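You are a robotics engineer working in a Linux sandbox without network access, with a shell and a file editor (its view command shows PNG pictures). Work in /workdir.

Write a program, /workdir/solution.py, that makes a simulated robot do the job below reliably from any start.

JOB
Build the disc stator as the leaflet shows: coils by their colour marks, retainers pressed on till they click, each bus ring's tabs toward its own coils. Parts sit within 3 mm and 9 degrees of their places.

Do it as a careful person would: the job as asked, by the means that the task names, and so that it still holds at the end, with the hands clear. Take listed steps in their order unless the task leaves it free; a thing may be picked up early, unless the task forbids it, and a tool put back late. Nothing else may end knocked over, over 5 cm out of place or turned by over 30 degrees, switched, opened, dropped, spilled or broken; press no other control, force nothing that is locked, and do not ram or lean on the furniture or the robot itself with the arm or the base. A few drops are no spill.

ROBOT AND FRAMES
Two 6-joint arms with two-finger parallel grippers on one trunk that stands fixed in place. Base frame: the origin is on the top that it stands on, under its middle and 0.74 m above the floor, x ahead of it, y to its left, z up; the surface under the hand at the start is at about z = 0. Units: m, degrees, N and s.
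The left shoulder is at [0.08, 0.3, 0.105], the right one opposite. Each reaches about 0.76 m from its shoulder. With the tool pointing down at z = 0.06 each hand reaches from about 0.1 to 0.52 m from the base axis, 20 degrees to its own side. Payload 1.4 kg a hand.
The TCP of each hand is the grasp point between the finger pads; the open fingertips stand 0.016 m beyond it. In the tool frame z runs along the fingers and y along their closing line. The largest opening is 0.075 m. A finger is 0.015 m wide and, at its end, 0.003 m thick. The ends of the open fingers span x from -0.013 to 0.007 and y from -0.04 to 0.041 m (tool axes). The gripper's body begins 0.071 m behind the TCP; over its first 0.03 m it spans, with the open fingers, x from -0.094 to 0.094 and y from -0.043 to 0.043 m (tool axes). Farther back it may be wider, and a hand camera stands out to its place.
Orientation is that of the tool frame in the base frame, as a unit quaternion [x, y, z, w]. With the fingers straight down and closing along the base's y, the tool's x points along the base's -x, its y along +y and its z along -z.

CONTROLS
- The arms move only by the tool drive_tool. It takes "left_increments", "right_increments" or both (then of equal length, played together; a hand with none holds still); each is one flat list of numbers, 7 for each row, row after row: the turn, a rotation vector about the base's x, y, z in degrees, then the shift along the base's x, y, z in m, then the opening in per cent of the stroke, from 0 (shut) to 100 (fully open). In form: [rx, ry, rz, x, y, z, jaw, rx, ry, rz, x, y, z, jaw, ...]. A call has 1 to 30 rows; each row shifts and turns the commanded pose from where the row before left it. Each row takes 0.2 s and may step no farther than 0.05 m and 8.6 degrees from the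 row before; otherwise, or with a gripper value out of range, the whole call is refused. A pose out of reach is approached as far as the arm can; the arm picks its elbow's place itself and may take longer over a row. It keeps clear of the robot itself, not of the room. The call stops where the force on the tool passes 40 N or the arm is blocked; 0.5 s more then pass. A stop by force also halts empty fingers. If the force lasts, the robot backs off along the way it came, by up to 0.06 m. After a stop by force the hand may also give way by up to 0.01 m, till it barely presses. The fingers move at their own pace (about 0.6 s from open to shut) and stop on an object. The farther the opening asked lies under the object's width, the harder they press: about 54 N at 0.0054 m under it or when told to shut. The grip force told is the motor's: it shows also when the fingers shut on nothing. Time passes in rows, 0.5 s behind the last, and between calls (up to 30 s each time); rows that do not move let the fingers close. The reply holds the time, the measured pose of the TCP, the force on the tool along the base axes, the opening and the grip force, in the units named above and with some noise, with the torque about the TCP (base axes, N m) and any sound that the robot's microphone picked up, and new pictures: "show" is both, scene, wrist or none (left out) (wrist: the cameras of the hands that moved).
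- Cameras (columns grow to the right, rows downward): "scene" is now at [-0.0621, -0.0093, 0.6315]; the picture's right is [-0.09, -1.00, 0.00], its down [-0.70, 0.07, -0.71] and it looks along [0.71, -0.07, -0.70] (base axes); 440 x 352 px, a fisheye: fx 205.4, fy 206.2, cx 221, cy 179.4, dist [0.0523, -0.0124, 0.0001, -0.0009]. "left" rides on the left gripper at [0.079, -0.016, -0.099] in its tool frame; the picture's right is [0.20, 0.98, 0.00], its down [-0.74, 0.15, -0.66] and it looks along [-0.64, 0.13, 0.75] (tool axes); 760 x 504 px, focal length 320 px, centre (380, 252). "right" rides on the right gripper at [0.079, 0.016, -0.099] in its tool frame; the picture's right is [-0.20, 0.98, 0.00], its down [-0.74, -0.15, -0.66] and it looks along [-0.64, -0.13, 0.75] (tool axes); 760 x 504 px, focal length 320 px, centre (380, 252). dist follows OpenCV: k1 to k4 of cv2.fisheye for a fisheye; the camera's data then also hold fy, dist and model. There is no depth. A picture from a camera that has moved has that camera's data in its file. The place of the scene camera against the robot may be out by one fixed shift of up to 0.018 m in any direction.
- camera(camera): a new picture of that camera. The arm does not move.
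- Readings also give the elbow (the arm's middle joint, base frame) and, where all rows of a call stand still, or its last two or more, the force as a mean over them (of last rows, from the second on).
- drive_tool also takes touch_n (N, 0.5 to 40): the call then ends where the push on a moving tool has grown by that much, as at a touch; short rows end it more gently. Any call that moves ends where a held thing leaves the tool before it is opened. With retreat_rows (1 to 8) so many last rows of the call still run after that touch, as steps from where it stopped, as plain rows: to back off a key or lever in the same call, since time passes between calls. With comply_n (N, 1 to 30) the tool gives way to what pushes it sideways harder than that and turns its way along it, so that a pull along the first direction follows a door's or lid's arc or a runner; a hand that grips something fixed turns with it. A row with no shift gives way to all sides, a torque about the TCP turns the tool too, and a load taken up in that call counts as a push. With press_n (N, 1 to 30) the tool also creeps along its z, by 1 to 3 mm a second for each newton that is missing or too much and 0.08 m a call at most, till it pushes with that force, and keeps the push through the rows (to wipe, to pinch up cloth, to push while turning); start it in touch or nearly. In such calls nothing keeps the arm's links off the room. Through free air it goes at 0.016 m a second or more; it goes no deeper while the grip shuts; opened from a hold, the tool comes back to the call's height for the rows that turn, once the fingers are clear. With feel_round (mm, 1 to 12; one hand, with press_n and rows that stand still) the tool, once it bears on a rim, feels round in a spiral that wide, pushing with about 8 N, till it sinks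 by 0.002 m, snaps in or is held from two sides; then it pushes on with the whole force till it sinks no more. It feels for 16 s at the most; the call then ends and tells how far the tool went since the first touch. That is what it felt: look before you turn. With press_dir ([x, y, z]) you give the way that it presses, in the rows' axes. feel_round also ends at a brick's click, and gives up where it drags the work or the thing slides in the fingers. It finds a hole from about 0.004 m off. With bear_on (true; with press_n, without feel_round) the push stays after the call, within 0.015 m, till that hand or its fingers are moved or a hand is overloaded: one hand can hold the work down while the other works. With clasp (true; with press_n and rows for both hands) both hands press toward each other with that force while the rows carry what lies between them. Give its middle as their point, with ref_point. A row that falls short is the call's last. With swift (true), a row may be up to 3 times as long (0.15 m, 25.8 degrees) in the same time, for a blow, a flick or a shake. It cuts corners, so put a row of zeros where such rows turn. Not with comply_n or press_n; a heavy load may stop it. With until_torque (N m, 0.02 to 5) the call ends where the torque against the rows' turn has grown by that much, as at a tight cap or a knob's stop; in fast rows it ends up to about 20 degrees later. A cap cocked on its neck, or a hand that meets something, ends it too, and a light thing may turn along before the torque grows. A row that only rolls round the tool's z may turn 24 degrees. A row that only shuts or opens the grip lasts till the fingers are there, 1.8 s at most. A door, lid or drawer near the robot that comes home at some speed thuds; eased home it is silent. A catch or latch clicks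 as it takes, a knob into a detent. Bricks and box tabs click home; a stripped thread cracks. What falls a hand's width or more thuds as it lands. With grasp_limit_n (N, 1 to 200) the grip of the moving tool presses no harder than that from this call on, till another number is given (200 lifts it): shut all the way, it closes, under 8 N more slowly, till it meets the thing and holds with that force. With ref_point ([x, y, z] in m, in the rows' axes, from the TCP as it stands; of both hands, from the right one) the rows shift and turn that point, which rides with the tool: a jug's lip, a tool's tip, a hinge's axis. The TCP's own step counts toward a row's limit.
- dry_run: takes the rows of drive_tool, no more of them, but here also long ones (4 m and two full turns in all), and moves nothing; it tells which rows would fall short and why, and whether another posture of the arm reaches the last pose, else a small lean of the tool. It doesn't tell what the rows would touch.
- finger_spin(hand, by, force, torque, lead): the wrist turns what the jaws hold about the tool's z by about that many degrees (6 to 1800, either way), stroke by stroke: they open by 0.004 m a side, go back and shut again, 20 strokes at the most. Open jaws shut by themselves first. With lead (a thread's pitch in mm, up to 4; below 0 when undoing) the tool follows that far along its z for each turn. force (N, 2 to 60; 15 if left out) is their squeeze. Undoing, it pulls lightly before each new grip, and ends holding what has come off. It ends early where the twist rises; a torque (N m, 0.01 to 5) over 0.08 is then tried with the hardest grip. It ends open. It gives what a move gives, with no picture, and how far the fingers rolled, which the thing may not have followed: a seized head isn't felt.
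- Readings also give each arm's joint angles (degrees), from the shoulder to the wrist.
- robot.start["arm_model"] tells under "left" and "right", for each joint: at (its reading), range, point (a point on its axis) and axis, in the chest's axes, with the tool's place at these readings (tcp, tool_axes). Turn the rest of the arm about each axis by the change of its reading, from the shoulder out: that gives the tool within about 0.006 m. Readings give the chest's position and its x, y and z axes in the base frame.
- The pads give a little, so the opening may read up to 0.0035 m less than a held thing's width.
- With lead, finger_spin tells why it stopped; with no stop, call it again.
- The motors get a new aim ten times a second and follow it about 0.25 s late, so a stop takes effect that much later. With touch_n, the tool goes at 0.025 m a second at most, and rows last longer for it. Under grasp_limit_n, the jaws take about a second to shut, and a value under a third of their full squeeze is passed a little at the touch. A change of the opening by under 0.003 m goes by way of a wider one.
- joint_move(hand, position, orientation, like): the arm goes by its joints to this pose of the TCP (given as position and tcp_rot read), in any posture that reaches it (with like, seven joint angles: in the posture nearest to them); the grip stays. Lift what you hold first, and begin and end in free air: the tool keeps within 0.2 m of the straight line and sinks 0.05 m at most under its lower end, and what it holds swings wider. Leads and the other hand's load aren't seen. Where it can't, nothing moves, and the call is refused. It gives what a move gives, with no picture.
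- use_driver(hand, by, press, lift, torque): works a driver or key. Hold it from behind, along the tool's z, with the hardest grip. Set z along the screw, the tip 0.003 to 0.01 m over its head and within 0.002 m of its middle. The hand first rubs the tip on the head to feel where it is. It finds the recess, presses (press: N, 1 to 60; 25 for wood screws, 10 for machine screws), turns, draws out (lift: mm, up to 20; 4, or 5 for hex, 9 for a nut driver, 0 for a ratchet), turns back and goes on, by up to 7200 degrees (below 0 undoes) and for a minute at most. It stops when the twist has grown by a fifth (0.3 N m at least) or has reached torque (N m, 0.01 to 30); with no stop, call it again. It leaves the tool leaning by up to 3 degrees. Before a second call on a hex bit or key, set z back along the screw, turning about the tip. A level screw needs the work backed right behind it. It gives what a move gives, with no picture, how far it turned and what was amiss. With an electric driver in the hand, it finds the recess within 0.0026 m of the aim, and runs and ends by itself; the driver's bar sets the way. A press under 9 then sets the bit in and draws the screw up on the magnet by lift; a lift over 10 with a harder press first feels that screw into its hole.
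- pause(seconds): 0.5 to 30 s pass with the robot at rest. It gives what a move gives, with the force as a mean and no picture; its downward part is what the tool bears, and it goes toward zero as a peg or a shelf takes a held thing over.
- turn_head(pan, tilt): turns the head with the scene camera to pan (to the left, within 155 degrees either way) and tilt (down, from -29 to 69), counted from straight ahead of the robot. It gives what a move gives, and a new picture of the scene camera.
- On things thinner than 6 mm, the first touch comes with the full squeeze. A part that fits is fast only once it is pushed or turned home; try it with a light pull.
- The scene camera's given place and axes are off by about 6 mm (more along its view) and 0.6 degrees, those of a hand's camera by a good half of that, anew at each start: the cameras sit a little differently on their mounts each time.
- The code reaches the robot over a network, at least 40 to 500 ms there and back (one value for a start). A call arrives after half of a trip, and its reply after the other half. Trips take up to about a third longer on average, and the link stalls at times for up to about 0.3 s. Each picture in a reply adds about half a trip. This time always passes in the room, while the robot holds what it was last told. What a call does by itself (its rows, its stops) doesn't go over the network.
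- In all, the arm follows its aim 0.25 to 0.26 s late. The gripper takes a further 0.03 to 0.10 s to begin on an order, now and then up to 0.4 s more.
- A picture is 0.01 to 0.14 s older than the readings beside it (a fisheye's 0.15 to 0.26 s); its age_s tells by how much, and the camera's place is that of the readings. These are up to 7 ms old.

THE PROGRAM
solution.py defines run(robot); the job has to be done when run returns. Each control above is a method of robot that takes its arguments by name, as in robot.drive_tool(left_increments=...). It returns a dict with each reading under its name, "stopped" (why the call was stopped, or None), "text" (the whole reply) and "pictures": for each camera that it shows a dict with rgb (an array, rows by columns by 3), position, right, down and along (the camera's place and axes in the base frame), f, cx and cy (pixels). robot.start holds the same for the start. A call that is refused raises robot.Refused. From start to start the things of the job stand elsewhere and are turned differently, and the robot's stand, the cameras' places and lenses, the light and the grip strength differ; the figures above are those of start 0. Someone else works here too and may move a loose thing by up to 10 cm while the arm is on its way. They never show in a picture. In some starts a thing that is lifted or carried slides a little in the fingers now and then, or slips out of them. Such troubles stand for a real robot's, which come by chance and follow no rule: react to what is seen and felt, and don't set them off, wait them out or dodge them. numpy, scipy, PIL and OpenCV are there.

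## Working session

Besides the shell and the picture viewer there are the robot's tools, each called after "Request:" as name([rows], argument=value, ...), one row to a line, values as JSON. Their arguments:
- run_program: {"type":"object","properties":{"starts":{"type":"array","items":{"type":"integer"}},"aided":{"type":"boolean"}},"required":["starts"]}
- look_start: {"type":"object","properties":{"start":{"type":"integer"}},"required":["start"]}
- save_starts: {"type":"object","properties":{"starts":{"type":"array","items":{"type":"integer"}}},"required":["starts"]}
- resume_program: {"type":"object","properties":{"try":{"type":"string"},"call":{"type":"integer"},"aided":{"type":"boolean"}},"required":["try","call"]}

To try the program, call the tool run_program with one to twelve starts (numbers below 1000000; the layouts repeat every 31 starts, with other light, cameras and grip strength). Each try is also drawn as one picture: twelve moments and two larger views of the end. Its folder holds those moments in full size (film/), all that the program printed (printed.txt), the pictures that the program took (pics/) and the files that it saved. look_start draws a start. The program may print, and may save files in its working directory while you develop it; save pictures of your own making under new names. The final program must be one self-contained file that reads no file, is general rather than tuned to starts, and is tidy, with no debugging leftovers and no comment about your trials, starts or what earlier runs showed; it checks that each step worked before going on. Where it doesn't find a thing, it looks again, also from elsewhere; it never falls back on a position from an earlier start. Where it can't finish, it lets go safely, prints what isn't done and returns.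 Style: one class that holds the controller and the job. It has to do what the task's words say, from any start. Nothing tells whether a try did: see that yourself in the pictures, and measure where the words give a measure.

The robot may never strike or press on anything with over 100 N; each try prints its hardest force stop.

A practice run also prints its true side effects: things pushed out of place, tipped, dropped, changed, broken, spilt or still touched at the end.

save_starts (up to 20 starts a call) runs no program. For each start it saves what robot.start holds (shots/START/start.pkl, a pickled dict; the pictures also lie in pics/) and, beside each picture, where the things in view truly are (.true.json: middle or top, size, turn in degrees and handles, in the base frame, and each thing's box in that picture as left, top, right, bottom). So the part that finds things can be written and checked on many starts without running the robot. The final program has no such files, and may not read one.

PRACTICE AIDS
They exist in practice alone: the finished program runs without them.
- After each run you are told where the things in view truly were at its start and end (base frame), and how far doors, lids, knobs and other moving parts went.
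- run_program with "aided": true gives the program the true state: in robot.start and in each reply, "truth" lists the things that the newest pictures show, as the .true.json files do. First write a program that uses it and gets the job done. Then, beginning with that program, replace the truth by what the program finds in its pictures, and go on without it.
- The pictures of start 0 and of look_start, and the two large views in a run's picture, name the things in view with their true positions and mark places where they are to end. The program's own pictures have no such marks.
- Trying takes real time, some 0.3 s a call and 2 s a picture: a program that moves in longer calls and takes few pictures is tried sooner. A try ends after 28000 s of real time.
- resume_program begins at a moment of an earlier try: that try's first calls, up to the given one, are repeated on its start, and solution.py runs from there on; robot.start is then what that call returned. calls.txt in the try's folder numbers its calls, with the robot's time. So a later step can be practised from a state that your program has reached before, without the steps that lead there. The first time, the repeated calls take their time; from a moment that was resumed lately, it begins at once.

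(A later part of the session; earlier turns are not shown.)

```bash
cd /workdir; grep -n "def " src/a_geometry.py src/b_vision.py src/c_arm.py; cat src/build.sh; cat /tmp/sub.py
```

```text
src/a_geometry.py:26:def frame(turn=None, place=(0, 0, 0)):
src/a_geometry.py:34:def inverse(pose):
src/a_geometry.py:38:def apply(pose, points):
src/a_geometry.py:42:def spin(vector):
src/a_geometry.py:46:def nudge(step):
src/a_geometry.py:51:def offset(first, second):
src/a_geometry.py:57:def flat(x=0, y=0, z=0, yaw=0):
src/a_geometry.py:61:def aligning(start, end):
src/a_geometry.py:67:def raised(pose, height):
src/a_geometry.py:71:def bearing(vector):
src/a_geometry.py:75:def levelled(pose):
src/a_geometry.py:79:def apart(first, second):
src/a_geometry.py:83:def distance(first, second):
src/a_geometry.py:87:def alike(first, second, shift, degrees):
src/a_geometry.py:92:def pointing(heading, pitch=0, lean=0):
src/a_geometry.py:98:def grid(step, *spans):
src/a_geometry.py:106:def arc(radius, start, end, count):
src/a_geometry.py:111:def polygon(radius, sides):
src/a_geometry.py:115:def trapezoid(inner, outer, short, long):
src/a_geometry.py:119:def rounded(corners, width, count):
src/a_geometry.py:127:def lifted(outline, *heights):
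src/a_geometry.py:131:def solid(*corners):
src/a_geometry.py:136:def prism(outline, bottom, top):
src/a_geometry.py:140:def edges(corners, counts, shade, plane=UP, closed=True, sharp=1, trim=0.12, side=0, face=0):
src/a_geometry.py:155:def flanks(outline, heights, shade, sharp=1):
src/a_geometry.py:165:def moved(pose, rows):
src/a_geometry.py:170:def joined(things):
src/a_geometry.py:183:def yoke_shape():
src/a_geometry.py:198:def leaflet_shape():
src/a_geometry.py:206:def finger_sections(width, side):
src/a_geometry.py:213:def finger_shape(width):
src/a_geometry.py:228:def finger_points(width):
src/a_geometry.py:242:def grips(axis, width, depth, centre=(0, 0, 0), cost=0):
src/a_geometry.py:248:def rest(up, turns, slack):
src/a_geometry.py:254:def part_shape(name, shade, rows, pieces, signs, **facts):
src/a_geometry.py:264:def coil_shape(colour):
src/a_geometry.py:283:def retainer_shape():
src/a_geometry.py:297:def ring_shape(colour):
src/a_geometry.py:311:def standing(shape, pose):
src/a_geometry.py:316:def rest_of(shape, pose):
src/a_geometry.py:321:def settled(shape, pose):
src/b_vision.py:7:def ramp(values, start, end):
src/b_vision.py:11:def shades(rgb, table):
src/b_vision.py:28:def given_pose(picture):
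src/b_vision.py:33:def make_view(picture, pose, table=None):
src/b_vision.py:48:def project(view, points):
src/b_vision.py:58:def image_of(view, points):
src/b_vision.py:65:def ground(view, pixel, height):
src/b_vision.py:74:def sample(image, pixels):
src/b_vision.py:79:def hidden(view, points, things, margin):
src/b_vision.py:93:def facing(view, shape, pose):
src/b_vision.py:99:def visible(view, shape, pose, others):
src/b_vision.py:110:def directions(view, rows):
src/b_vision.py:119:def find_edges(view, rows, reach):
src/b_vision.py:140:def fit(view, shape, pose, others, spread, reaches=(8, 5, 3, 2, 2)):
src/b_vision.py:166:def bettered(found, others):
src/b_vision.py:172:def search(view, shape, poses, shifts, depth, others=None):
src/b_vision.py:190:def lead_score(view, rows):
src/b_vision.py:201:def hole_score(view, rows):
src/b_vision.py:210:def sign_score(view, shape, pose, others):
src/b_vision.py:219:def right_way_up(view, shape, pose, others, top=UP):
src/b_vision.py:226:def amid_table(view, point):
src/b_vision.py:231:def blobs(view, shade, known, anywhere=False):
src/b_vision.py:257:def guesses(view, shape, pixel, anywhere):
src/b_vision.py:273:def identify(view, shapes, pixel, others, anywhere=False):
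src/c_arm.py:15:def describe_arm(start, name):
src/c_arm.py:32:def read_pose(reply, name):
src/c_arm.py:36:def chain(arm, angles):
src/c_arm.py:47:def unchain(arm, goal, angles):
src/c_arm.py:61:def tool_pose(arm, angles=None):
src/c_arm.py:66:def solve(arm, goal, near=None, lenient=False):
src/c_arm.py:78:def leeway(arm, angles):
src/c_arm.py:83:def ease(arm, angles):
src/c_arm.py:88:def ascent(arm, angles, height):
src/c_arm.py:111:def route(arm, goal):
src/c_arm.py:123:def paced(arm, path, pace):
src/c_arm.py:138:def batches(arm, postures):
src/c_arm.py:150:def backed(tool, distance):
src/c_arm.py:156:def grip_pose(pose, way, pitch):
src/c_arm.py:168:def headroom(tool, opening):
src/c_arm.py:173:def clearance(points, things):
src/c_arm.py:180:def strain(arm, pose, openings, things, room, lenient=False):
src/c_arm.py:192:def stroke_strain(arm, pose, lift, *terms):
src/c_arm.py:198:def landings(shape, tool, width):
#!/bin/bash
cd /workdir/src
cat a_geometry.py b_vision.py c_arm.py d_job.py > core.py
if [ "$1" = final ]; then cp core.py ../solution.py; else cat core.py debug.py $1 > ../solution.py; fi
python3 -c "import ast;ast.parse(open('/workdir/solution.py').read())"
def sub(f,a,b,n=1):
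    f='/workdir/src/'+f; s=open(f).read(); assert s.count(a)>=1,(f,a); assert n is None or s.count(a)==n,(f,a,s.count(a)); open(f,'w').write(s.replace(a,b))
```

```bash
cd /workdir; sed -n 1,420p src/d_job.py
```

```text
# ---------------------------------------------------------------- the job

class StatorBuilder:
    """Finds the parts, fits them to the yoke one by one and checks each. An action that goes wrong
    raises RuntimeError; the next one is then chosen from what the cameras show."""

    def __init__(self, robot):
        self.robot = robot
        self.arms = [describe_arm(robot.start, name) for name in ('left', 'right')]
        self.body = [(MAST, flat())] + [(ARM_BASE, arm.base) for arm in self.arms]
        self.clicked = False    # whether a catch was last heard to take, rather than to let go
        self.read(robot.start)
        self.tables = {}        # the table's colour as each camera sees it
        self.yoke = self.leaflet = None
        self.scene_shift = flat()
        self.stator = YOKE      # the yoke's shape with the parts that are on their seats
        self.loose = []         # the other things on the table, in the base frame
        self.lost = None        # where a part was when it got away
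        self.missed = []        # the tool's poses at which the present part could not be gripped
        self.shifts = 0         # how often the present part has been set down
        self.seat_costs = {}
        self.sides = cycle((80, -80, 0))
        teeth = [flat(yaw=60 * k) @ flat(PIN_RADIUS * MM) for k in range(6)]
        seats = [(COILS[k % 3], teeth[k], COIL_SEAT) for k in (0, 3, 1, 4, 2, 5)]
        seats += [(RETAINER, tooth, TOOTH_TOP) for tooth in teeth]
        seats += [(RINGS[colour], flat(yaw=60 * colour), HUB_TOP + 8 * colour) for colour in range(3)]
        self.seats = [Record(shape=shape, pose=raised(place, level * MM + shape.half)) for shape, place, level in seats]

    def build(self):
        try:
            self.prepare()
            while self.seats:
                self.fit_next()
        except (RuntimeError, LookupError, self.robot.Refused) as trouble:
            print(f'Stopped: {trouble}.')
        for action, arm in product((self.set_down, self.set_down, self.let_go, self.park), self.arms):
            if arm.held or action == self.park:
                with suppress(RuntimeError, self.robot.Refused):
                    action(arm)
        missing = ', '.join(seat.shape.name for seat in self.seats)
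        print(f'Not fitted: {missing}.' if missing else 'The stator is built.')

    def prepare(self):
        for arm in self.arms:
            self.calibrate_camera(arm)
            self.park(arm)
        scene = self.scene_view()
        guess = self.find_yoke(scene)
        turns = [flat(0.58, 0.1, yaw=yaw) for yaw in range(-24, 25, 2)]
        self.leaflet = search(scene, LEAFLET, turns, grid(0.007, 0.15, 0.35, 0), 0.01)[0][1]
        places = [self.calibrate_arm(arm, guess) for arm in self.arms]
        middle = np.mean(places, axis=0)
        for arm, place in zip(self.arms, places):
            arm.shift = frame(place=middle - place)
        self.scene_shift = frame(place=middle - guess[:3, 3])
        self.yoke, self.leaflet = frame(self.yoke[:3, :3], middle), self.scene_shift @ self.leaflet
        self.survey()

    def fit_next(self):
        """Works on till one more part is on its seat."""
        shape, count = self.seats[0].shape, len(self.seats)
        self.missed, self.shifts = [], 0
        for _ in range(40):
            try:
                self.advance(shape)
            except RuntimeError as trouble:
                print(f'Planning afresh for a {shape.name}: {trouble}.')
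            if len(self.seats) < count:
                print(f'Fitted a {shape.name}.')
                return
        raise RuntimeError(f'a {shape.name} could not be fitted')

    def advance(self, shape):
        """Takes the next action that brings a part of that shape nearer to a seat."""
        self.seat_costs = {}
        arm = next((arm for arm in self.arms if arm.held), None)
        if arm is None:
            self.find(shape)
            if self.free(shape):
                self.fetch(shape)
            return
        seat = self.choose_seat(arm, arm.held.shape, inverse(arm.held.pose), arm.held.width, True)
        if arm.held.shape is shape and arm.held.tries and np.isfinite(seat.cost):
            arm.held.tries -= 1
            self.insert(arm, seat.seat, seat.pose)
        else:
            self.set_down(arm)
            if self.shifts > 1:
                self.look_at(self.yoke, next(self.sides))

    def free(self, shape):
        return [seat for seat in self.seats if seat.shape is shape]

    def spare(self, shape):
        return [part for part in self.loose if part.shape is shape]

    # ------------------------------------------------------------ motion

    def read(self, reply):
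        self.reply, sound = reply, reply.get('heard') or ''
        if 'snap' in sound or 'pop' in sound:
            self.clicked = 'pop' not in sound
        for arm in self.arms:
            told = np.radians(reply[f'{arm.name}_joint angles'])[JOINTS]
            angles = unchain(arm, read_pose(reply, arm.name), told)
            arm.angles, arm.width = told if angles is None else angles, reply[f'{arm.name}_grip_width']

    def drive(self, arm, postures, **options):
        """Sends one row for each posture. Tells whether nothing stopped the arm."""
        for batch in batches(arm, postures):
            self.read(self.robot.drive_tool(**batch, **options))
            if arm.held and (arm.width < 5 * MM or 'left the tool' in self.reply['text']):
                self.lost, arm.held = tool_pose(arm), None
                self.set_jaws(arm, STROKE)
                raise RuntimeError('it slipped out of the fingers')
            if self.reply['stopped']:
                return False
        return True

    def move(self, arm, *goals, pace=0.01, **options):
        """Goes straight from pose to pose, leaving out what is out of reach. Tells whether nothing stopped it."""
        path = [arm.angles]
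        for pose in (start @ nudge(share * offset(start, goal)) for start, goal in zip((tool_pose(arm),) + goals, goals)
                     for share in np.linspace(0, 1, 2 + int(distance(start, goal) / 0.005))[1:]):
            angles = solve(arm, pose, path[-1], True)
            if angles is not None and distance(pose, tool_pose(arm, path[-1])) < 0.03:
                path.append(angles)
        return self.drive(arm, paced(arm, path, pace), **options)

    def approach(self, arm, goal):
        """Comes down onto a pose close by, as the sticky joints then come to rest alike each time."""
        above = backed(goal, max(5 * MM, tool_pose(arm)[2, 3] - goal[2, 3] - 2 * MM))
        return self.move(arm, above, goal, pace=0.003, touch_n=12)

    def travel(self, arm, goal):
        """Goes up, across and down to a pose, with the other arm parked."""
        self.get_ready(arm)
        self.cross(arm, goal)

    def cross(self, arm, goal):
        """Goes up, across and down to a pose. A hand that comes too near the robot gets clear to the front."""
        angles = solve(arm, goal, None, True)
        if angles is None:
            raise RuntimeError('the place is out of reach')
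        for _ in range(3):
            if self.drive(arm, paced(arm, route(arm, angles), 0.04)) and alike(goal, tool_pose(arm), 0.02, 5):
                return
            stopped, text = self.reply['stopped'], self.reply['text']
            if "robot's body" in text:
                self.move(arm, flat(0.04) @ tool_pose(arm))
            if stopped and 'left the tool' not in text:
                break
        raise RuntimeError('the arm was held up on its way')

    def is_clear(self, arm, *goals):
        """Whether the arm would keep off the robot's body and the parked arm on its way through poses in
        reach, and all round them."""
        self.get_ready(arm)
        way = paced(arm, route(arm, solve(arm, goals[0], None, True)), 0.04)
        around = [solve(arm, flat(x, y) @ goal, way[-1], True) for goal in goals for x, y in polygon(0.008, 4)]
        around = [angles for angles in around if angles is not None]
        postures = np.array([*way[::-(len(way) // (ROWS - len(around)) + 1)][::-1], *around]) + arm.bias / 2
        return 'would meet' not in self.robot.dry_run(**batches(arm, postures)[0])['text']

    def get_ready(self, arm):
        """Parks the other arm, and has empty fingers open with the next move."""
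        if not arm.held:
            arm.opening = STROKE
        for other in self.arms:
            if other is not arm:
                self.park(other)

    def park(self, arm):
        goal = arm.base @ flat(yaw=40 * arm.side) @ flat(0.21, z=0.13) @ pointing(0)
        if distance(tool_pose(arm), goal) > 0.04:
            self.cross(arm, goal)

    def set_jaws(self, arm, opening):
        arm.opening = min(opening, STROKE)
        self.drive(arm, [arm.angles] * 3)

    # ------------------------------------------------------------ calibration

    def calibrate_camera(self, arm):
        """Finds how the camera sits on its mount from the outline of the open fingers, over another
        background if need be."""
        picture, fingers = self.robot.start['pictures'][arm.name], finger_shape(arm.width)
        self.tables[arm.name] = make_view(picture, given_pose(picture)).table
        for heading in (30, -20, 60, 0):
            view = make_view(picture, arm.mount, self.tables[arm.name])
            guess = search(view, fingers, [flat()], grid(1.5 * MM, 12 * MM, 12 * MM, 12 * MM), MM)[0][1]
            found = fit(view, fingers, guess, [], (5, 5, 5, 0.25, 0.25, 0.25))
            if found.share > 0.85:
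                arm.eye = inverse(found.pose) @ arm.mount
                return
            self.cross(arm, arm.base @ flat(yaw=heading * arm.side) @ flat(0.24, z=0.14) @ pointing(0))
            picture = self.robot.camera(camera=arm.name)['pictures'][arm.name]
        raise RuntimeError(f'the {arm.name} camera does not show its fingers')

    def find_yoke(self, scene):
        turns = [flat(0.33, 0.05, yaw=yaw) for yaw in range(0, 180, 10)]
        for pan in (-15, 35, 10):
            score, pose = search(scene, YOKE, turns, grid(0.008, 0.22, 0.4, 0), 0.007)[0]
            if score > 0.25:
                turns = [pose @ flat(yaw=yaw) for yaw in range(-6, 7, 2)]
                return search(scene, YOKE, turns, grid(0.002, 0.01, 0.01, 0), 0.005)[0][1]
            scene = self.scene_view(pan)
        raise LookupError('the yoke is not in sight')

    def calibrate_arm(self, arm, guess):
        """Fits the errors of an arm's readings to views of the yoke from several postures. Gives the
        yoke's place as that arm has it."""
        sights, self.yoke = [], guess
        for turn, back, pitch, lean in ((0, 0.02, 0, 0), (55, 0.1, 10, 0), (95, 0.02, 0, 8), (0, 0.14, 5, -8),
                                        (-55, 0.08, 0, 8), (-95, 0.02, 0, -8), (-20, 0.06, 20, 0), (25, -0.03, 0, 0)):
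            pose = self.viewpoint(arm, self.yoke, turn, back, pitch, lean)
            if pose is not None:
                with suppress(RuntimeError):
                    self.travel(arm, pose)
                view = self.snap(arm)
                found = self.seek_yoke(view, self.in_hand(arm), 0.06, 5)
                if found.share > 0.6 and found.count > 60:
                    sights.append((arm.angles, inverse(view.pose) @ found.pose, found.information))
                    self.adjust(arm, sights, guess)
        if len(sights) < 2:
            raise LookupError(f'the {arm.name} hand does not find the yoke')
        return self.yoke[:3, 3]

    def adjust(self, arm, sights, guess):
        """Solves for the joints' offsets, the tool's offset and the yoke's place."""
        spread = np.r_[np.radians([1, 1, 1, 1.5, 2.5, 2.5]), [3 * MM] * 3, np.radians([0.4] * 3), 0.015, 0.015, 8]
        play = np.diag(np.r_[[0.6 * MM] * 3, np.radians([0.12] * 3)] ** 2)
        weights = [np.linalg.inv(np.linalg.cholesky(np.linalg.inv(information + np.eye(6)) + play))
                   for _, _, information in sights]

        def misfit(scaled):
            values = scaled * spread
            arm.bias, arm.tip = values[:6], arm.eye @ nudge(values[6:12]) @ inverse(arm.eye)
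            self.yoke = guess @ flat(*values[12:14], yaw=values[14])
            return np.concatenate([weight @ offset(tool_pose(arm, angles) @ arm.eye @ seen, self.yoke)
                                   for weight, (angles, seen, _) in zip(weights, sights)] + [scaled])

        return misfit(least_squares(misfit, np.zeros(15), loss='soft_l1', f_scale=2).x)

    # ------------------------------------------------------------ looking

    def snap(self, arm):
        picture = self.robot.camera(camera=arm.name)['pictures'][arm.name]
        angles = unchain(arm, given_pose(picture) @ inverse(arm.mount), arm.angles)
        arm.angles = arm.angles if angles is None else angles
        return make_view(picture, tool_pose(arm) @ arm.eye, self.tables[arm.name])

    def scene_view(self, pan=10):
        picture = self.robot.turn_head(pan=pan, tilt=58)['pictures']['scene']
        view = make_view(picture, self.scene_shift @ given_pose(picture), self.tables.get('scene'))
        self.tables['scene'] = view.table
        return view

    def in_hand(self, arm):
        """The fingers and what they hold, as shapes and poses."""
        tool = tool_pose(arm)
        return [(finger_shape(arm.width), tool)] + ([(arm.held.shape, tool @ arm.held.pose)] if arm.held else [])

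    def known(self, without=None):
        """The things on the table whose shapes are known, with their poses."""
        parts = [(part.shape, part.pose) for part in self.loose if part is not without and part.shape is not LUMP]
        return parts + [(self.stator, self.yoke), (LEAFLET, self.leaflet)]

    def obstacles(self, near, without=None):
        """Everything that stands on the table near a pose, as shapes and poses."""
        things = [(part.shape, self.grounded(part.shape, part.pose)) for part in self.loose if part is not without]
        things += [(self.stator, levelled(self.yoke))] + self.body
        return [(shape, pose) for shape, pose in things if apart(pose, near) < 0.25] + [(LEAFLET, self.leaflet)]

    def on_table(self, shape, pose):
        """Whether a loose part lies on the table alone."""
        return apart(pose, self.yoke) > YOKE_RADIUS and rest_of(shape, pose) is not None

    def grounded(self, shape, pose):
        """A loose part's pose without the error in height and tilt of the view that showed it."""
        return settled(shape, pose) if self.on_table(shape, pose) else pose

    def seek_yoke(self, view, others, span, tilt):
        turns = [levelled(self.yoke) @ flat(yaw=yaw) for yaw in range(-12, 13, 4)]
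        guess = search(view, self.stator, turns, grid(0.003, span, span, 0), 0.003, others)[0][1]
        return fit(view, self.stator, guess, others, (10, 10, 3 * tilt, tilt, tilt, 5), (14, 10, 8, 5, 3, 3))

    def track_yoke(self, arm, view):
        """Updates the yoke's pose to what this view shows. Tells whether it was made out. The parts on it
        help to find it, but they have play, so its own edges decide."""
        hand, bare = self.in_hand(arm), Record(edges=YOKE.edges, bodies=self.stator.bodies)
        found = fit(view, self.stator, levelled(self.yoke), hand, (4, 4, 3, 0.8, 0.8, 1.5), (8, 5, 3, 3))
        if found.share < 0.6:
            found = max(found, self.seek_yoke(view, hand, 0.11, 2), key=lambda entry: entry.share)
        if found.share < 0.5 or found.count < 40:
            return False
        self.yoke = fit(view, bare, found.pose, hand, (1, 1, 1, 0.4, 0.4, 0.4), (3, 2, 2)).pose
        return True

    def track_held(self, arm, view):
        """Updates how the held part lies in the fingers, where it may have slid down or pivoted. Tells
        whether it was made out."""
        tool, held, fingers = tool_pose(arm), arm.held, self.in_hand(arm)[:1]
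        found = fit(view, held.shape, tool @ held.pose, fingers, (0.7, 0.7, 0.7, 1, 1, 2))
        if found.share < 0.8:
            poses = [raised(tool @ held.pose, -slide * MM) for slide in (2.5, 5, 7.5)]
            found = bettered(found, [fit(view, held.shape, pose, fingers, (1, 1, 2, 2, 2, 2), (5, 3, 2, 2))
                                     for pose in poses])
        if found.share < 0.75:
            tip = flat(z=0.012)
            turns = [tool @ tip @ nudge([0, 0, 0, 0, pivot, 0]) @ inverse(tip) @ held.pose
                     for pivot in np.radians(np.arange(-42, 43, 6))]
            shifts = grid(1.5 * MM, 12 * MM, 1.5 * MM, 12 * MM) @ tool[:3, :3].T
            found = bettered(found, [fit(view, held.shape, pose, fingers, (5, 5, 5, 10, 10, 10))
                                     for _, pose in search(view, held.shape, turns, shifts, 1.2 * MM, fingers)[:4]])
        if found.share > 0.5:
            held.pose = inverse(tool) @ found.pose
        return found.share > 0.5

    def viewpoint(self, arm, target, turn=0, back=0, pitch=0, lean=0):
        """A pose from which the hand's camera sees a place on the table, or None."""
        heading = bearing(target[:2, 3] - arm.base[:2, 3]) + turn
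        for farther, pitched in product(np.arange(0, 0.25, 0.03), (pitch, pitch + 12)):
            pose = flat(*target[:2, 3], CRUISE, heading) @ flat(-back - farther) @ pointing(0, pitched, lean)
            if strain(arm, pose, [STROKE], self.obstacles(pose), 0.012) < 2 and self.is_clear(arm, pose):
                return pose
        return None

    def look_at(self, target, turn=0, sought=None):
        """Looks at a place with the nearer hand, from the given side if it can."""
        arms = sorted(self.arms, key=lambda arm: apart(arm.base, target))
        for arm, more in product(arms, (0, 40, -40, 80, -80, 120, -120)):
            pose = self.viewpoint(arm, target, turn + more)
            if pose is not None:
                with suppress(RuntimeError):
                    self.travel(arm, pose)
                self.notice(arm, self.snap(arm), sought)
                return

    def notice(self, arm, view, sought=None):
        """Updates all that a hand's view shows. A sought shape is also looked for on top of other things."""
        found = fit(view, LEAFLET, self.leaflet, self.in_hand(arm), (15, 15, 0.5, 0.2, 0.2, 3), (20, 10, 4, 2))
        if found.count >= 12 and found.share > 0.7:
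            self.leaflet = levelled(found.pose)
        in_sight = apart(self.yoke, view.pose) < 0.25 and image_of(view, self.yoke[None, :3, 3])[1]
        tracked = in_sight and self.track_yoke(arm, view)
        if tracked and sought is not RETAINER:
            for seat in self.free(sought):
                if self.height_on(arm, view, seat) < 3 * MM:
                    self.fill(seat)
        for part in list(self.loose):
            if apart(part.pose, view.pose) < 0.35:
                self.review(arm, view, part)
        for shapes in (*zip(COILS, RINGS), [RETAINER]):
            anywhere = any(shape is sought for shape in shapes)
            self.discover(arm, view, shapes, anywhere, 0 if anywhere and tracked else YOKE_RADIUS + 0.012)

    def review(self, arm, view, part):
        """Measures a known part anew, or forgets it, if the view shows enough of its place."""
        shape, pose, others = part.shape, self.grounded(part.shape, part.pose), self.in_hand(arm) + self.known(part)
        if len(visible(view, shape, pose, others)) < 0.4 * len(facing(view, shape, pose)):
            return
        if not hidden(view, pose[None, :3, 3], self.body, 0.035):
            self.forget(part)
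        if shape is not LUMP:
            found = max((fit(view, shape, start, others, (5, 5, 4, 2, 2, 5)) for start in (pose, part.pose)),
                        key=lambda entry: entry.share)
            if found.share < 0.8:
                pixel = image_of(view, pose[None, :3, 3])[0][0]
                again = identify(view, [shape], pixel, others, not self.on_table(shape, pose))
                found = again if again.shape and again.share > found.share + 0.05 else found
            if found.share > SURE:
                self.forget(part)
                self.record(shape, right_way_up(view, shape, found.pose, others, pose[:3, 2]), view)

    def discover(self, arm, view, shapes, anywhere, keep_off):
        """Identifies the patches of one shade that aren't known things, as far as they keep off the yoke."""
        tried = []
        for _ in range(12):
            others = self.in_hand(arm) + self.known()
            pixels = blobs(view, shapes[0].shade, others, anywhere)
            places = ((pixel, flat(*ground(view, pixel, 0.012))) for pixel in pixels)
            pixel, place = next(((pixel, place) for pixel, place in places
                                 if apart(place, view.pose) < 0.35 and apart(place, self.yoke) >= keep_off
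                                 and all(np.linalg.norm(pixel - other) > 8 for other in tried)), (None, None))
            if pixel is None:
                return
            tried.append(pixel)
            found = identify(view, shapes, pixel, others, anywhere)
            if found.shape and apart(found.pose, self.yoke) >= keep_off - 0.005:
                self.record(found.shape, right_way_up(view, found.shape, found.pose, others), view)
            elif (apart(place, self.yoke) > 0.125 and amid_table(view, place[:3, 3])
                  and all(apart(place, part.pose) > 0.045 for part in self.loose)):
                self.loose.append(Record(shape=LUMP, pose=standing(LUMP, place), view=view))

    def record(self, shape, pose, view=None):
        """Notes a loose part, in place of what was thought to lie there."""
        self.loose = [part for part in self.loose if apart(part.pose, pose)
                      > (0.05 if part.shape is LUMP else 0.022 * (part.shape.shade == shape.shade))]
        self.loose.append(Record(shape=shape, pose=pose, view=view))

    def forget(self, part):
        self.loose = [other for other in self.loose if other is not part]

    def survey(self):
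        """Has a hand look at every patch in the scene camera's picture that is not a known part."""
        for arm in self.arms:
            self.park(arm)
        scene, fixed = self.scene_view(), [(self.stator, self.yoke), (LEAFLET, self.leaflet)]
        hints = [(flat(*ground(scene, pixel, 0.012)), shade)
                 for shade in (RED, YELLOW, BLUE, WHITE) for pixel in blobs(scene, shade, fixed)]
        for place, shade in sorted(hints, key=lambda hint: -hint[0][1, 3]):
            if (min(apart(place, arm.base) for arm in self.arms) < 0.7 and apart(place, self.yoke) > YOKE_RADIUS + 0.008
                    and all(part.shape.shade != shade or apart(part.pose, place) > 0.03 for part in self.loose)):
                self.look_at(place)

    def find(self, shape):
        """Looks again, and from elsewhere, till a part is known for each free seat of that shape."""
        def lacking():
```

```bash
cd /workdir; sed -n 420,760p src/d_job.py
```

```text
        def lacking():
            return len(self.spare(shape)) < len(self.free(shape))

        if lacking() and self.lost is not None:
            self.look_at(self.lost, 0, shape)
        if lacking():
            self.survey()
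        places = [part.pose for part in self.spare(LUMP)] + [self.yoke] + [self.lost] * (self.lost is not None)
        sweep = [(arm.base @ flat(yaw=heading * arm.side) @ flat(radius), 0)
                 for radius, heading in product((0.3, 0.45, 0.17), (40, 0, 75, -40, -80)) for arm in self.arms]
        for place, turn in [(place, turn) for turn in (0, 80, -80) for place in places] + sweep:
            if lacking():
                self.look_at(place, turn, shape)
        self.lost = None
        if lacking() and not self.spare(shape):
            raise LookupError(f'no {shape.name} is found')

    # ------------------------------------------------------------ planning

    def seat_strain(self, arm, shape, target, tool, lenient=False):
        """The strain of lowering a part, with the tool so on it, to a pose in the yoke's frame."""
        if tool[2, 2] > -np.cos(np.radians(27)):
            return np.inf
        lift, width = shape.entry + shape.half + 12 * MM - target[2, 3], shape.grips[0].width
        return stroke_strain(arm, levelled(self.yoke) @ target @ tool, lift, (width, width + 6 * MM),
                             self.obstacles(self.yoke), 2.8 * MM, lenient)

    def choose_seat(self, arm, shape, tool, width, lenient=False):
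        """The free seat, and the part's pose on it, that an arm reaches best with its tool so on the part."""
        best = Record(cost=np.inf)
        for seat, turn in product(self.free(shape), range(0, 360, shape.repeat)):
            if width == shape.grips[0].width and best.cost > 0.5:
                cost = self.seat_strain(arm, shape, seat.pose @ flat(yaw=turn), tool, lenient)
                best = Record(cost=cost, seat=seat, pose=seat.pose @ flat(yaw=turn)) if cost < best.cost else best
        return best

    def seat_cost(self, arm, shape, tool, width):
        """The cost of the best seat, which is the same for all holds that the part's symmetry makes alike."""
        tool = flat(yaw=-((bearing(tool[:2, 1]) + 1) // shape.repeat * shape.repeat)) @ tool
        key = arm.name, shape.name, *tool.round(3).ravel()
        if key not in self.seat_costs:
            self.seat_costs[key] = self.choose_seat(arm, shape, tool, width).cost + 3 * apart(arm.base, self.yoke)
        return self.seat_costs[key]

    def best_hold(self, arm, shape, pose, bound, part=None):
        """The hold on a part lying so that leads to a seat most easily, if any costs less than the bound.
        A detour is a hold by which the part is first set down elsewhere, or turned."""
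        best, things, lying = Record(cost=bound, tool=None), self.obstacles(pose, part), rest_of(shape, pose)
        detour = 12 * (1 + self.shifts)
        least = detour + TURN_COST * (lying.turns - 1) if lying and lying.turns else 0
        stubs = [(Record(bodies=shape.bodies[1:]), flat())]
        for pitch, way in product(PITCHES, shape.grips):
            cost = abs(pitch) / 6 + way.cost
            if cost + least >= best.cost or abs(pose[2, :3] @ way.axis) > 0.6:
                continue
            tool = grip_pose(pose, way, pitch)
            if clearance(apply(tool, finger_points(way.width + PLAY)), stubs) > MM:
                cost += stroke_strain(arm, pose @ tool, HOVER, [way.width + PLAY], things, 0.008)
                cost += 15 * sum(alike(pose @ tool, other, 0.015, 10) for other in self.missed)
                if cost + least < best.cost:
                    onward = direct = self.seat_cost(arm, shape, tool, way.width)
                    if direct > detour and cost + detour < best.cost:
                        onward = min(direct, detour + landings(shape, tool, way.width)[0].cost)
                    goals = backed(pose @ tool, HOVER), pose @ tool
                    if cost + onward < best.cost and (part is None or self.is_clear(arm, *goals)):
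                        best = Record(cost=cost + onward, tool=tool, width=way.width, direct=onward == direct)
        return best

    def choose_part(self, shape):
        """The arm, the part and the hold that lead to a seat most easily, or None. A part that has fallen
        on the yoke comes first; if none can be gripped, what lies in the way is moved."""
        wanted = sorted(self.spare(shape), key=lambda part: apart(part.pose, self.yoke))
        named = [part for part in self.loose if part.shape is not LUMP]
        strays = [part for part in named if apart(part.pose, self.yoke) < YOKE_RADIUS + part.shape.radius / 2]
        others = [part for part in named
                  if part.shape is not shape and any(apart(part.pose, one.pose) < 0.09 for one in wanted)]
        for parts in (strays, wanted, others):
            best = None, None, Record(cost=np.inf)
            for part, arm in sorted(product(parts, self.arms), key=lambda pair: apart(pair[0].pose, pair[1].base)):
                hold = self.best_hold(arm, part.shape, self.grounded(part.shape, part.pose), best[2].cost - 0.5, part)
                best = best if hold.tool is None else (arm, part, hold)
            if best[0]:
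                return best
        return None

    def choose_drag(self, shape):
        """The arm and the part that it draws toward the open, with the poses of its shut fingers before they
        touch the part, on the part and at the end; or None. Their sloped back should trail, as it rides up."""
        part = min(self.spare(shape), key=lambda part: min(apart(part.pose, place) for _, place in self.body))
        ways = [place[:2, 3] - part.pose[:2, 3] for place in self.bare_places(shape) if place[0, 3] > 0.16
                and RADII[0] < min(apart(place, arm.base) for arm in self.arms) < RADII[1]]
        if not (ways and self.on_table(shape, part.pose)):
            return None
        way, things, options = min(ways, key=np.linalg.norm), self.obstacles(part.pose, part), []
        start = flat(*part.pose[:2, 3], 6 * MM, bearing(way))
        end = start @ flat(min(np.linalg.norm(way), 0.1))
        for arm, swing, tilt, roll, lead in product(self.arms, range(-60, 61, 30), (0, 20, 30, 40),
                                                    range(0, 360, 45), (0, 0.3, 0.55)):
            tool = flat(lead * shape.radius) @ pointing(swing, -tilt) @ flat(z=-0.016, yaw=roll)
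            goals = start @ tool @ flat(z=-0.07), start @ tool, end @ tool
            cost = tilt / 9 + 20 * lead + 8 * max(0, -tool[0, 0])
            cost += 15 * sum(alike(goals[1], other, 0.008, 10) for other in self.missed)
            cost += sum(strain(arm, goal, [opening], things, 0.05) for goal, opening in zip(goals, (STROKE, 0, 0)))
            if np.isfinite(cost):
                options.append((cost, arm, goals))
        options.sort(key=lambda option: option[0])
        return next(((arm, part, *goals) for _, arm, goals in options if self.is_clear(arm, *goals)), None)

    def is_bare(self, place, shape, margin):
        return apart(place, self.yoke) > YOKE_RADIUS + shape.radius + margin and all(
            apart(place, part.pose) > part.shape.radius + shape.radius + margin for part in self.loose)

    def bare_places(self, shape):
        places = [flat(x, y) for x, y, _ in grid(0.03, 0.18, 0.45, 0) + (0.29, 0.1, 0)]
        return [place for place in places if self.is_bare(place, shape, 0.03)]

    def choose_spot(self, arm):
        """A free place for the held part from which the way to a seat is short: the pose in which it is
        let go, and the one in which it then lies."""
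        shape, tool = arm.held.shape, inverse(arm.held.pose)
        fitter = min(self.arms, key=lambda one: min(self.seat_cost(one, shape, grip_pose(flat(), way, pitch), way.width)
                                                    for way, pitch in product(shape.grips[:2], PITCHES[:3])))
        places = sorted(self.bare_places(shape),
                        key=lambda place: sum((apart(place, one.base) - 0.28) ** 2 for one in (arm, fitter)))
        for landing in landings(shape, tool, arm.held.width):
            best, count = Record(cost=np.inf), 0
            for place, turn in product(places, (0, 45, -45, 90, -90)):
                heading = bearing(place[:2, 3] - arm.base[:2, 3]) + turn
                place = place @ flat(yaw=heading - bearing(-(landing.pose @ tool)[:2, 0]))
                goal = place @ landing.pose @ tool
                cost = stroke_strain(arm, goal, CARRY, [arm.held.width + PLAY], self.obstacles(place), 0.008)
                if cost < min(6, best.cost):
                    cost += min(self.best_hold(one, shape, place @ landing.final, min(best.cost, 200) - cost).cost
                                for one in self.arms)
                    if cost < best.cost - 0.1 and self.is_clear(arm, backed(goal, CARRY), goal):
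                        best = Record(cost=cost, pose=place @ landing.pose, final=place @ landing.final)
                    count += 1
                    if best.cost < 2 + count / 3 or count > 40:
                        break
            if np.isfinite(best.cost):
                return best
        raise RuntimeError('there is no free place for it')

    # ------------------------------------------------------------ handling

    def refind(self, arm, shape, pose):
        """Looks at the part that lay at that pose; gives it and its pose, turned as it was."""
        view = self.snap(arm)
        self.notice(arm, view)
        options = [(part, part.pose @ flat(yaw=turn) @ flip) for part in self.spare(shape) if part.view is view
                   for turn in range(0, 360, shape.repeat) for flip in [flat()] + [FLIP] * (not len(shape.signs.edges))]
        options = [(part, now) for part, now in options if alike(pose, now, 0.035, 15)]
        if not options:
            self.lost = pose
            self.loose = [part for part in self.loose if part.view is view or apart(part.pose, pose) > 0.015]
            raise RuntimeError('it is no longer as it lay')
        return min(options, key=lambda option: np.linalg.norm(offset(pose, option[1]) * (1, 1, 1, 0.01, 0.01, 0.01)))

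    def fetch(self, shape):
        """Picks up a part. If no hold is found, or after each few misses, draws one into the open instead."""
        ways = [(self.choose_part, self.pick), (self.choose_drag, self.drag)]
        for choose, action in reversed(ways) if len(self.missed) % 5 == 4 else ways:
            choice = choose(shape)
            if choice:
                action(*choice)
                return
        self.look_at(self.spare(shape)[0].pose, next(self.sides), shape)
        raise RuntimeError('no hand gets at it where it lies')

    def drag(self, arm, part, above, start, end):
        """Shifts a part over the table with the shut fingertips in its opening, or pressed on its top."""
        shape, pose = part.shape, self.grounded(part.shape, part.pose)
        self.missed.append(start)
        self.travel(arm, above)
        part, now = self.refind(arm, shape, pose)
        start, shift = frame(place=(now - pose)[:3, 3]) @ start, end @ inverse(start)
        self.set_jaws(arm, 0)
        self.move(arm, raised(start, 2 * pose[2, 3] + 6 * MM), raised(start, -0.015), pace=0.003, touch_n=4)
        self.move(arm, shift @ tool_pose(arm), pace=0.005, press_n=3, press_dir=[0, 0, -1])
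        self.move(arm, tool_pose(arm) @ flat(z=-0.06))
        self.set_jaws(arm, STROKE)
        self.forget(part)
        self.lost = shift @ pose
        self.notice(arm, self.snap(arm))

    def pick(self, arm, part, hold):
        shape, pose, opening = part.shape, self.grounded(part.shape, part.pose), hold.width + PLAY
        self.missed.append(pose @ hold.tool)
        self.travel(arm, backed(pose @ hold.tool, HOVER))
        part, pose = self.refind(arm, shape, pose)
        things = self.obstacles(pose, part)
        if np.isinf(strain(arm, self.grounded(shape, pose) @ hold.tool, [opening], things, MM, True)):
            raise RuntimeError('there is no room for the fingers')
        arm.opening = min(opening, STROKE)
        if self.move(arm, backed(pose @ hold.tool, HOVER - 0.008), touch_n=15):
            self.move(arm, backed(pose @ hold.tool, MM), touch_n=10)
        for attempt in range(5):
            part, pose = self.refind(arm, shape, pose)
            if alike(pose @ hold.tool, tool_pose(arm), (2 + 0.4 * attempt) * MM, 2.5 + attempt):
                break
            if attempt == 4 or self.reply[f'{arm.name}_ft_force'][2] > 15 or "robot's body" in self.reply['text']:
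                self.move(arm, backed(tool_pose(arm), HOVER))
                raise RuntimeError('the fingers do not get around it')
            self.approach(arm, pose @ hold.tool)
        self.set_jaws(arm, 0)
        if abs(arm.width - hold.width + MM) > 4 * MM:
            self.set_jaws(arm, opening)
            raise RuntimeError('the fingers did not close on it')
        self.forget(part)
        self.missed.pop()
        held = inverse(tool_pose(arm)) @ pose
        held[1, 3] = inverse(hold.tool)[1, 3]
        arm.held = Record(shape=shape, pose=held, width=hold.width, tries=2 * hold.direct)
        self.move(arm, backed(tool_pose(arm), HOVER))
        self.track_held(arm, self.snap(arm))

    def release(self, arm, play, lift):
        width, arm.held = arm.held.width, None
        self.set_jaws(arm, width + play)
        self.move(arm, backed(tool_pose(arm), lift))

    def let_go(self, arm):
        """Lowers the held part onto whatever lies below it."""
        self.press(arm, 0.2, 4)
        self.release(arm, PLAY, HOVER)

    def set_down(self, arm):
        """Puts the held part on a bare piece of the table, as nearly upright as the hold allows."""
        held = arm.held
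        spot, pose = self.choose_spot(arm), held.pose
        self.travel(arm, raised(spot.pose, CARRY) @ inverse(held.pose))
        view = self.snap(arm)
        self.track_held(arm, view)
        self.notice(arm, view)
        if not self.is_bare(spot.pose, held.shape, 0.015):
            raise RuntimeError('the place chosen for it is taken')
        if not alike(pose, held.pose, 0.01, 8):
            raise RuntimeError('it has shifted in the fingers')
        if self.move(arm, raised(spot.pose, 0.015) @ inverse(held.pose), touch_n=8):
            self.move(arm, raised(spot.pose, -0.02) @ inverse(held.pose), pace=0.002, touch_n=4)
        self.shifts += 1
        self.lost = spot.final
        self.record(held.shape, tool_pose(arm) @ held.pose @ inverse(spot.pose) @ spot.final)
        self.release(arm, PLAY, HOVER + 0.005)
        self.set_jaws(arm, STROKE)
        self.notice(arm, self.snap(arm))

    def misplacement(self, arm, target):
        """How the held part lies off a pose in the yoke's frame, by a new picture that shows both."""
        view = self.snap(arm)
        if not self.track_held(arm, view):
            raise RuntimeError('it is not made out in the fingers')
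        if not self.track_yoke(arm, view):
            raise RuntimeError('the yoke is not made out')
        return offset(self.yoke @ target, tool_pose(arm) @ arm.held.pose)

    def line_up(self, arm, target, height):
        """Brings the held part so high over a pose in the yoke's frame."""
        above = raised(target, height)
        for attempt in range(12):
            error = self.misplacement(arm, above)
            if np.isinf(self.seat_strain(arm, arm.held.shape, target, inverse(arm.held.pose), True)):
                raise RuntimeError('the hand cannot bring it onto that seat as it is held')
            if (np.linalg.norm(error[:2]) < (0.6 + 0.1 * attempt) * MM and abs(error[2]) < 2.5 * MM
                    and np.abs(error[3:]).max() < np.radians(1.5 + 0.15 * attempt)):
                return
            left = error * np.r_[[0.25 * (np.linalg.norm(error[:2]) < 2 * MM)] * 2, 0, 0, 0, 0]
            self.approach(arm, self.yoke @ above @ nudge(left) @ inverse(arm.held.pose))
        raise RuntimeError('it does not line up with its seat')

    def press(self, arm, depth, force):
        """Goes down till the push has grown by that force."""
        self.move(arm, raised(tool_pose(arm), -depth), pace=0.003, touch_n=force)

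    def insert(self, arm, seat, target):
        """Lowers the held part onto a seat and lets go. A retainer must click, or be seen to lie as low
        as one that has."""
        shape = arm.held.shape
        entry = shape.entry + shape.half - target[2, 3]
        self.travel(arm, levelled(self.yoke) @ raised(target, entry + 12 * MM) @ inverse(arm.held.pose))
        for _ in range(3):
            self.line_up(arm, target, entry + 3 * MM)
            self.clicked = False
            for force in (6, 12):
                self.press(arm, entry + 13 * MM, force)
                height = 0 if self.clicked else self.misplacement(arm, target)[2]
                if not 3.5 * MM < height < entry - MM:
                    break
            if height < 4 * MM:
                break
            self.move(arm, raised(tool_pose(arm), entry + 8 * MM - height), touch_n=10)
        else:
            raise RuntimeError('it does not go onto its seat')
        self.release(arm, 6 * MM, entry + 12 * MM)
        height = self.inspect(arm, seat)
        if shape is RETAINER and (self.clicked or height < 4 * MM):
            self.press_home(arm, seat)
            height = self.inspect(arm, seat)
        if not (self.clicked or height < 1.6 * MM if shape is RETAINER else height < 3 * MM):
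            self.lost = self.yoke
            raise RuntimeError('it is not seen on its seat')
        self.fill(seat)

    def press_home(self, arm, seat):
        """Presses on a retainer's top with the shut fingertips, which cannot draw it out of its catch again."""
        opening, points = arm.opening, apply(tool_pose(arm), finger_points(0))
        tip = points[points[:, 2] < points[:, 2].min() + MM].mean(axis=0)
        above = frame(place=raised(self.yoke @ seat.pose, seat.shape.half + 12 * MM)[:3, 3] - tip) @ tool_pose(arm)
        self.move(arm, above)
        self.set_jaws(arm, 0)
        for force in (8, 16):
            self.press(arm, 0.035, force)
            if self.clicked:
                break
        self.move(arm, raised(tool_pose(arm), 0.016))
        self.set_jaws(arm, opening)

    def inspect(self, arm, seat):
        view = self.snap(arm)
        self.track_yoke(arm, view)
        return self.height_on(arm, view, seat)

    def height_on(self, arm, view, seat):
        """How high over a seat the view shows its part; infinite if it isn't there."""
        target = self.yoke @ seat.pose
        found = fit(view, seat.shape, target, self.in_hand(arm) + [(self.stator, self.yoke)], (1, 1, 5, 2, 2, 3))
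        height = offset(target, found.pose)[2]
        seen = found.share > 0.55 and found.count >= 25 and alike(raised(target, max(height, 0)), found.pose, 3 * MM, 6)
        return height if seen else np.inf

    def fill(self, seat):
        self.seats = [other for other in self.seats if other is not seat]
        self.loose = [part for part in self.loose if distance(part.pose, self.yoke @ seat.pose) > 0.01]
        self.stator = joined([(self.stator, flat()), (seat.shape, seat.pose)])


def run(robot):
    StatorBuilder(robot).build()
```

```bash
cd /workdir; sed -n 1,75p src/b_vision.py; sed -n 222,290p src/b_vision.py; cat src/exp_i.py
```

```text
# ---------------------------------------------------------------- vision

SURE = 0.62     # the share of a part's outline that a picture must confirm


def ramp(values, start, end):
    return np.clip((values - start) / (end - start), 0, 1)


def shades(rgb, table):
    """How much each pixel looks like each shade. Blue and the greys are judged against the bluish table."""
    red, green, blue = cv2.split(rgb + 2)
    top, low = np.maximum(np.maximum(red, green), blue), np.minimum(np.minimum(red, green), blue)
    hue = (green - blue) / np.maximum(red - blue, 1)
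    light, warmth = green / float(table[1]), np.log(red / blue * float(table[2] / table[0]))
    ivory = np.maximum(ramp(light, 1.5, 2), ramp(warmth, 0.06, 0.16) * ramp(light, 0.35, 0.55))
    return [ramp(1 - np.maximum(green, blue) / red, 0.2, 0.6) * ramp(hue, 0.3, 0.15),
            ramp(1 - blue / np.minimum(red, green * 1.2), 0.25, 0.6) * ramp(hue, 0.45, 0.65),
            ramp(warmth, -0.2, -0.6),
            ivory * ramp(1 - low / top, 0.4, 0.28),
            ramp(1 - blue / red, 0.15, 0.4) * ramp(hue, 0.1, 0.22) * ramp(hue, 0.65, 0.5),
            ramp(top / float(table.max()), 0.85, 0.45),
            ramp(np.abs(warmth), 0.13, 0.08) * ramp(light, 1.7, 1.4) * ramp(light, 0.3, 0.45),
            np.ones_like(red)]


def given_pose(picture):
    axes = np.c_[picture['right'], picture['down'], picture['along']]
    return frame(Rotation.from_matrix(axes).as_matrix(), picture['position'])


def make_view(picture, pose, table=None):
    """A picture with its camera's lens and pose."""
    rgb = picture['rgb'].astype(np.float32)
    view = Record(rgb=rgb, pose=pose, size=np.array(rgb.shape[1::-1]), dist=picture.get('dist'),
                  focal=np.array([picture['f'], picture.get('fy', picture['f'])]),
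                  centre=np.array([picture['cx'], picture['cy']]) - 0.5)
    if table is None:
        pixels, shown = image_of(view, grid(0.01, 0.2, 0.45, 0) + (0.25, 0, 0))
        colours = sample(rgb, pixels[None, shown])[0] + 2
        bluest = np.argsort(colours[:, 0] / colours[:, 2])[len(colours) // 10:len(colours) // 2]
        table = np.median(colours[bluest], axis=0)
    view.table, view.shades = table, shades(rgb, table)
    return view


def project(view, points):
    """The pixels of points in the camera's frame."""
    slopes = points[..., :2] / np.maximum(points[..., 2:], 1e-3)
    if view.dist is not None:
        radius = np.linalg.norm(slopes, axis=-1, keepdims=True) + 1e-9
        angle = np.arctan(radius)
        slopes = slopes * angle / radius * np.polyval([*view.dist[::-1], 1], angle ** 2)
    return slopes * view.focal + view.centre


def image_of(view, points):
    """The pixels of points in the base frame, and which of them lie in the picture."""
    local = apply(inverse(view.pose), points)
    pixels = project(view, local)
    return pixels, (local[:, 2] > 0.02) & (pixels > 4).all(1) & (pixels < view.size - 5).all(1)


def ground(view, pixel, height):
    """Where a pixel's ray meets a level plane."""
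    slopes = (pixel - view.centre) / view.focal
    if view.dist is not None:
        slopes = cv2.fisheye.undistortPoints(slopes[None, None], np.eye(3), np.array(view.dist, float))[0, 0]
    ray = view.pose[:3, :3] @ np.r_[slopes, 1]
    return view.pose[:3, 3] + ray * (height - view.pose[2, 3]) / min(ray[2], -1e-3)


def sample(image, pixels):
    pixels = pixels.astype(np.float32)
    return max(pose, pose @ FLIP, key=lambda option: sign_score(view, shape, option, others)
               + 0.8 * bool(rest_of(shape, option)) + 0.09 * option[:3, 2] @ top)


def amid_table(view, point):
    around = image_of(view, point + lifted(polygon(42, 24), 0))[0]
    return sample(view.shades[TABLE], around[None]).mean() > 0.3


def blobs(view, shade, known, anywhere=False):
    """The pixels of patches of one shade that have about the size of a part and aren't known things, the
    largest first. Unless sought anywhere, they must have table around them."""
    mask = (view.shades[shade] > 0.5).astype(np.uint8)
    for patch in (apply(pose, patch) for shape, pose in known for patch in shape.patches):
        pixels, shown = image_of(view, patch)
        if shown.any():
            hull = cv2.convexHull(np.clip(pixels, -3000, 3000).round().astype(np.int32))
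            cv2.polylines(cv2.fillConvexPoly(mask, hull, 0), [hull], True, 0, 5)
    if shade == WHITE:
        whole = mask = mask & (view.rgb[..., 1] > 1.5 * view.table[1])
    else:
        mask = cv2.morphologyEx(mask, cv2.MORPH_OPEN, np.ones((2, 2)))
        whole = mask | cv2.dilate(mask, np.ones((view.size[0] // 12,) * 2)) & (view.shades[COPPER] > 0.5)
    whole = cv2.morphologyEx(whole, cv2.MORPH_CLOSE, np.ones((3, 3)))
    count, labels, stats, centres = cv2.connectedComponentsWithStats(whole)
    areas, leaflet = np.bincount(labels[mask > 0], minlength=count), [thing for thing in known if thing[0] is LEAFLET]
    for label in sorted(range(1, count), key=lambda label: -areas[label]):
        place, area = ground(view, centres[label], 0.012), areas[label]
        size = area * (np.linalg.norm(place - view.pose[:3, 3]) / view.focal[0] / MM) ** 2
        likely = 80 < size < 7000 if shade != WHITE else 120 < size < 3000 and area > 0.2 * stats[label, 2:4].max() ** 2
        if likely and area >= 6 and place[0] > 0 and not hidden(view, place[None], leaflet, 0 if anywhere else 0.01):
            if anywhere or amid_table(view, place):
                yield centres[label]


def guesses(view, shape, pixel, anywhere):
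    """Ever wider sets of poses for a part seen at a pixel: upright, lying on the table, lying on anything.
    A stretched arm sags, so that the table may seem higher."""
    for rests in (shape.rests[:1], shape.rests[1:]):
        poses = [standing(shape, flat(yaw=yaw) @ aligning(rest.up, UP))
                 for rest in rests for yaw in range(0, shape.repeat if rest.turns == 0 else 360, 15)]
        yield [frame(pose[:3, :3], ground(view, pixel, pose[2, 3] + sag))
               for pose in poses for sag in (0, 0.011)], (10, 10, 6, 2, 2, 15)
    if anywhere:
        turns = [flat(yaw=yaw) @ nudge([0, 0, 0, 0, np.radians(tilt), 0]) @ flat(yaw=roll - yaw)
                 for tilt in range(0, 91, 18) for yaw in np.arange(0, 360, 18 / max(np.sin(np.radians(tilt)), 0.05))
                 for roll in range(0, shape.repeat, 18)]
        yield [frame(place=ground(view, pixel, height)) @ turn
               for height in (0.02, 0.045) for turn in turns], (15, 15, 15, 15, 15, 15)


def identify(view, shapes, pixel, others, anywhere=False):
    """Which of the shapes the picture shows about that pixel, with its fit."""
    best, ray = Record(shape=None, share=SURE), ground(view, pixel, 0) - view.pose[:3, 3]
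    shifts = apply(aligning(UP, ray / np.linalg.norm(ray)), grid(2.5 * MM, 18 * MM, 18 * MM, 0))
    for stage in zip(*(guesses(view, shape, pixel, anywhere) for shape in shapes)):
        for shape, (poses, spread) in zip(shapes, stage):
            ranked = search(view, shape, poses, shifts, 1.2 * MM)
            for score, pose in ranked[:2 + int(len(poses) ** 0.5 / 2)]:
                if score > 0.2:
                    found = fit(view, shape, pose, others, spread, (8, 5, 4, 3, 2, 2))
                    if found.share > best.share and found.count >= 48:
                        best = Record(shape=shape, pose=found.pose, share=found.share)
        if best.share > 0.88:
            break
    return best

_prepare = StatorBuilder.prepare
def _corner(self):
    _prepare(self)
    rng = np.random.default_rng(int(abs(self.yoke[0, 3]) * 1e6))
    count = 0
    for n in range(150):
        if count >= 4: break
        arm = self.arms[n % 2]; b = rng.uniform(-35 if n % 2 else -75, 75)
        start = arm.base @ flat(yaw=b) @ flat(0.175); r = rng.uniform(0.085, 0.115); end = arm.base @ flat(yaw=b) @ flat(r)
        parts = [p for p in self.loose if p.shape is not LUMP and 0.16 < apart(p.pose, arm.base) < 0.45 and p.pose[2, 2] > 0.9]
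        if not parts: continue
        parts = [p for p in parts if p.shape is not RETAINER or rng.random() < 0.3] or parts
        part = parts[rng.integers(len(parts))]; shape = part.shape
        if not all(self.is_bare(p, shape, 0.0) for p in (start, end)): continue
        tool = flat(*start[:2, 3], 6 * MM) @ pointing(b, -32) @ flat(z=-0.016)
        goals = flat(*start[:2, 3], 0.05) @ pointing(b, -22) @ flat(z=-0.016), tool, flat(*(end - start)[:2, 3]) @ tool
        if any(solve(arm, g) is None for g in goals) or not self.is_clear(arm, *goals): continue
        try:
            self.missed, self.seat_costs = [], {}
            self.seat_cost = lambda *a: 0
            try: hold = self.best_hold(arm, shape, self.grounded(shape, part.pose), 20, part)
            finally: del self.seat_cost
            if hold.tool is None: continue
            for turn in rng.permutation(np.arange(0, 360, 20)):
                place = standing(shape, start @ flat(yaw=turn))
                if stroke_strain(arm, place @ hold.tool, CARRY, [hold.width + PLAY], self.obstacles(place, part), 0.008) < 6 and self.is_clear(arm, backed(place @ hold.tool, CARRY), place @ hold.tool): break
            else: continue
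            self.pick(arm, part, hold)
            self.choose_spot = lambda arm: Record(pose=place, final=place)
            self.is_bare = lambda *a: True
            try: self.set_down(arm)
            finally: del self.choose_spot, self.is_bare
            part = min(self.spare(shape), key=lambda p: apart(p.pose, start))
            pose = self.grounded(shape, part.pose)
            if apart(pose, start) > 0.01: continue
            _p('PUSH', shape.name, _w(pose), '->', _w(end), 'r', r)
            self.drag(arm, part, *goals); count += 1
        except RuntimeError as e:
            _p('ERR', e)
            for arm in self.arms:
                if arm.held:
                    with suppress(RuntimeError): self.set_down(arm)
    self.lost = None
    _p('CORNERED', *['\n    ' + p.shape.name + _w(p.pose) + ' r %.0f' % (1e3 * min(apart(p.pose, x.base) for x in self.arms)) for p in self.loose])
StatorBuilder.prepare = _corner
```

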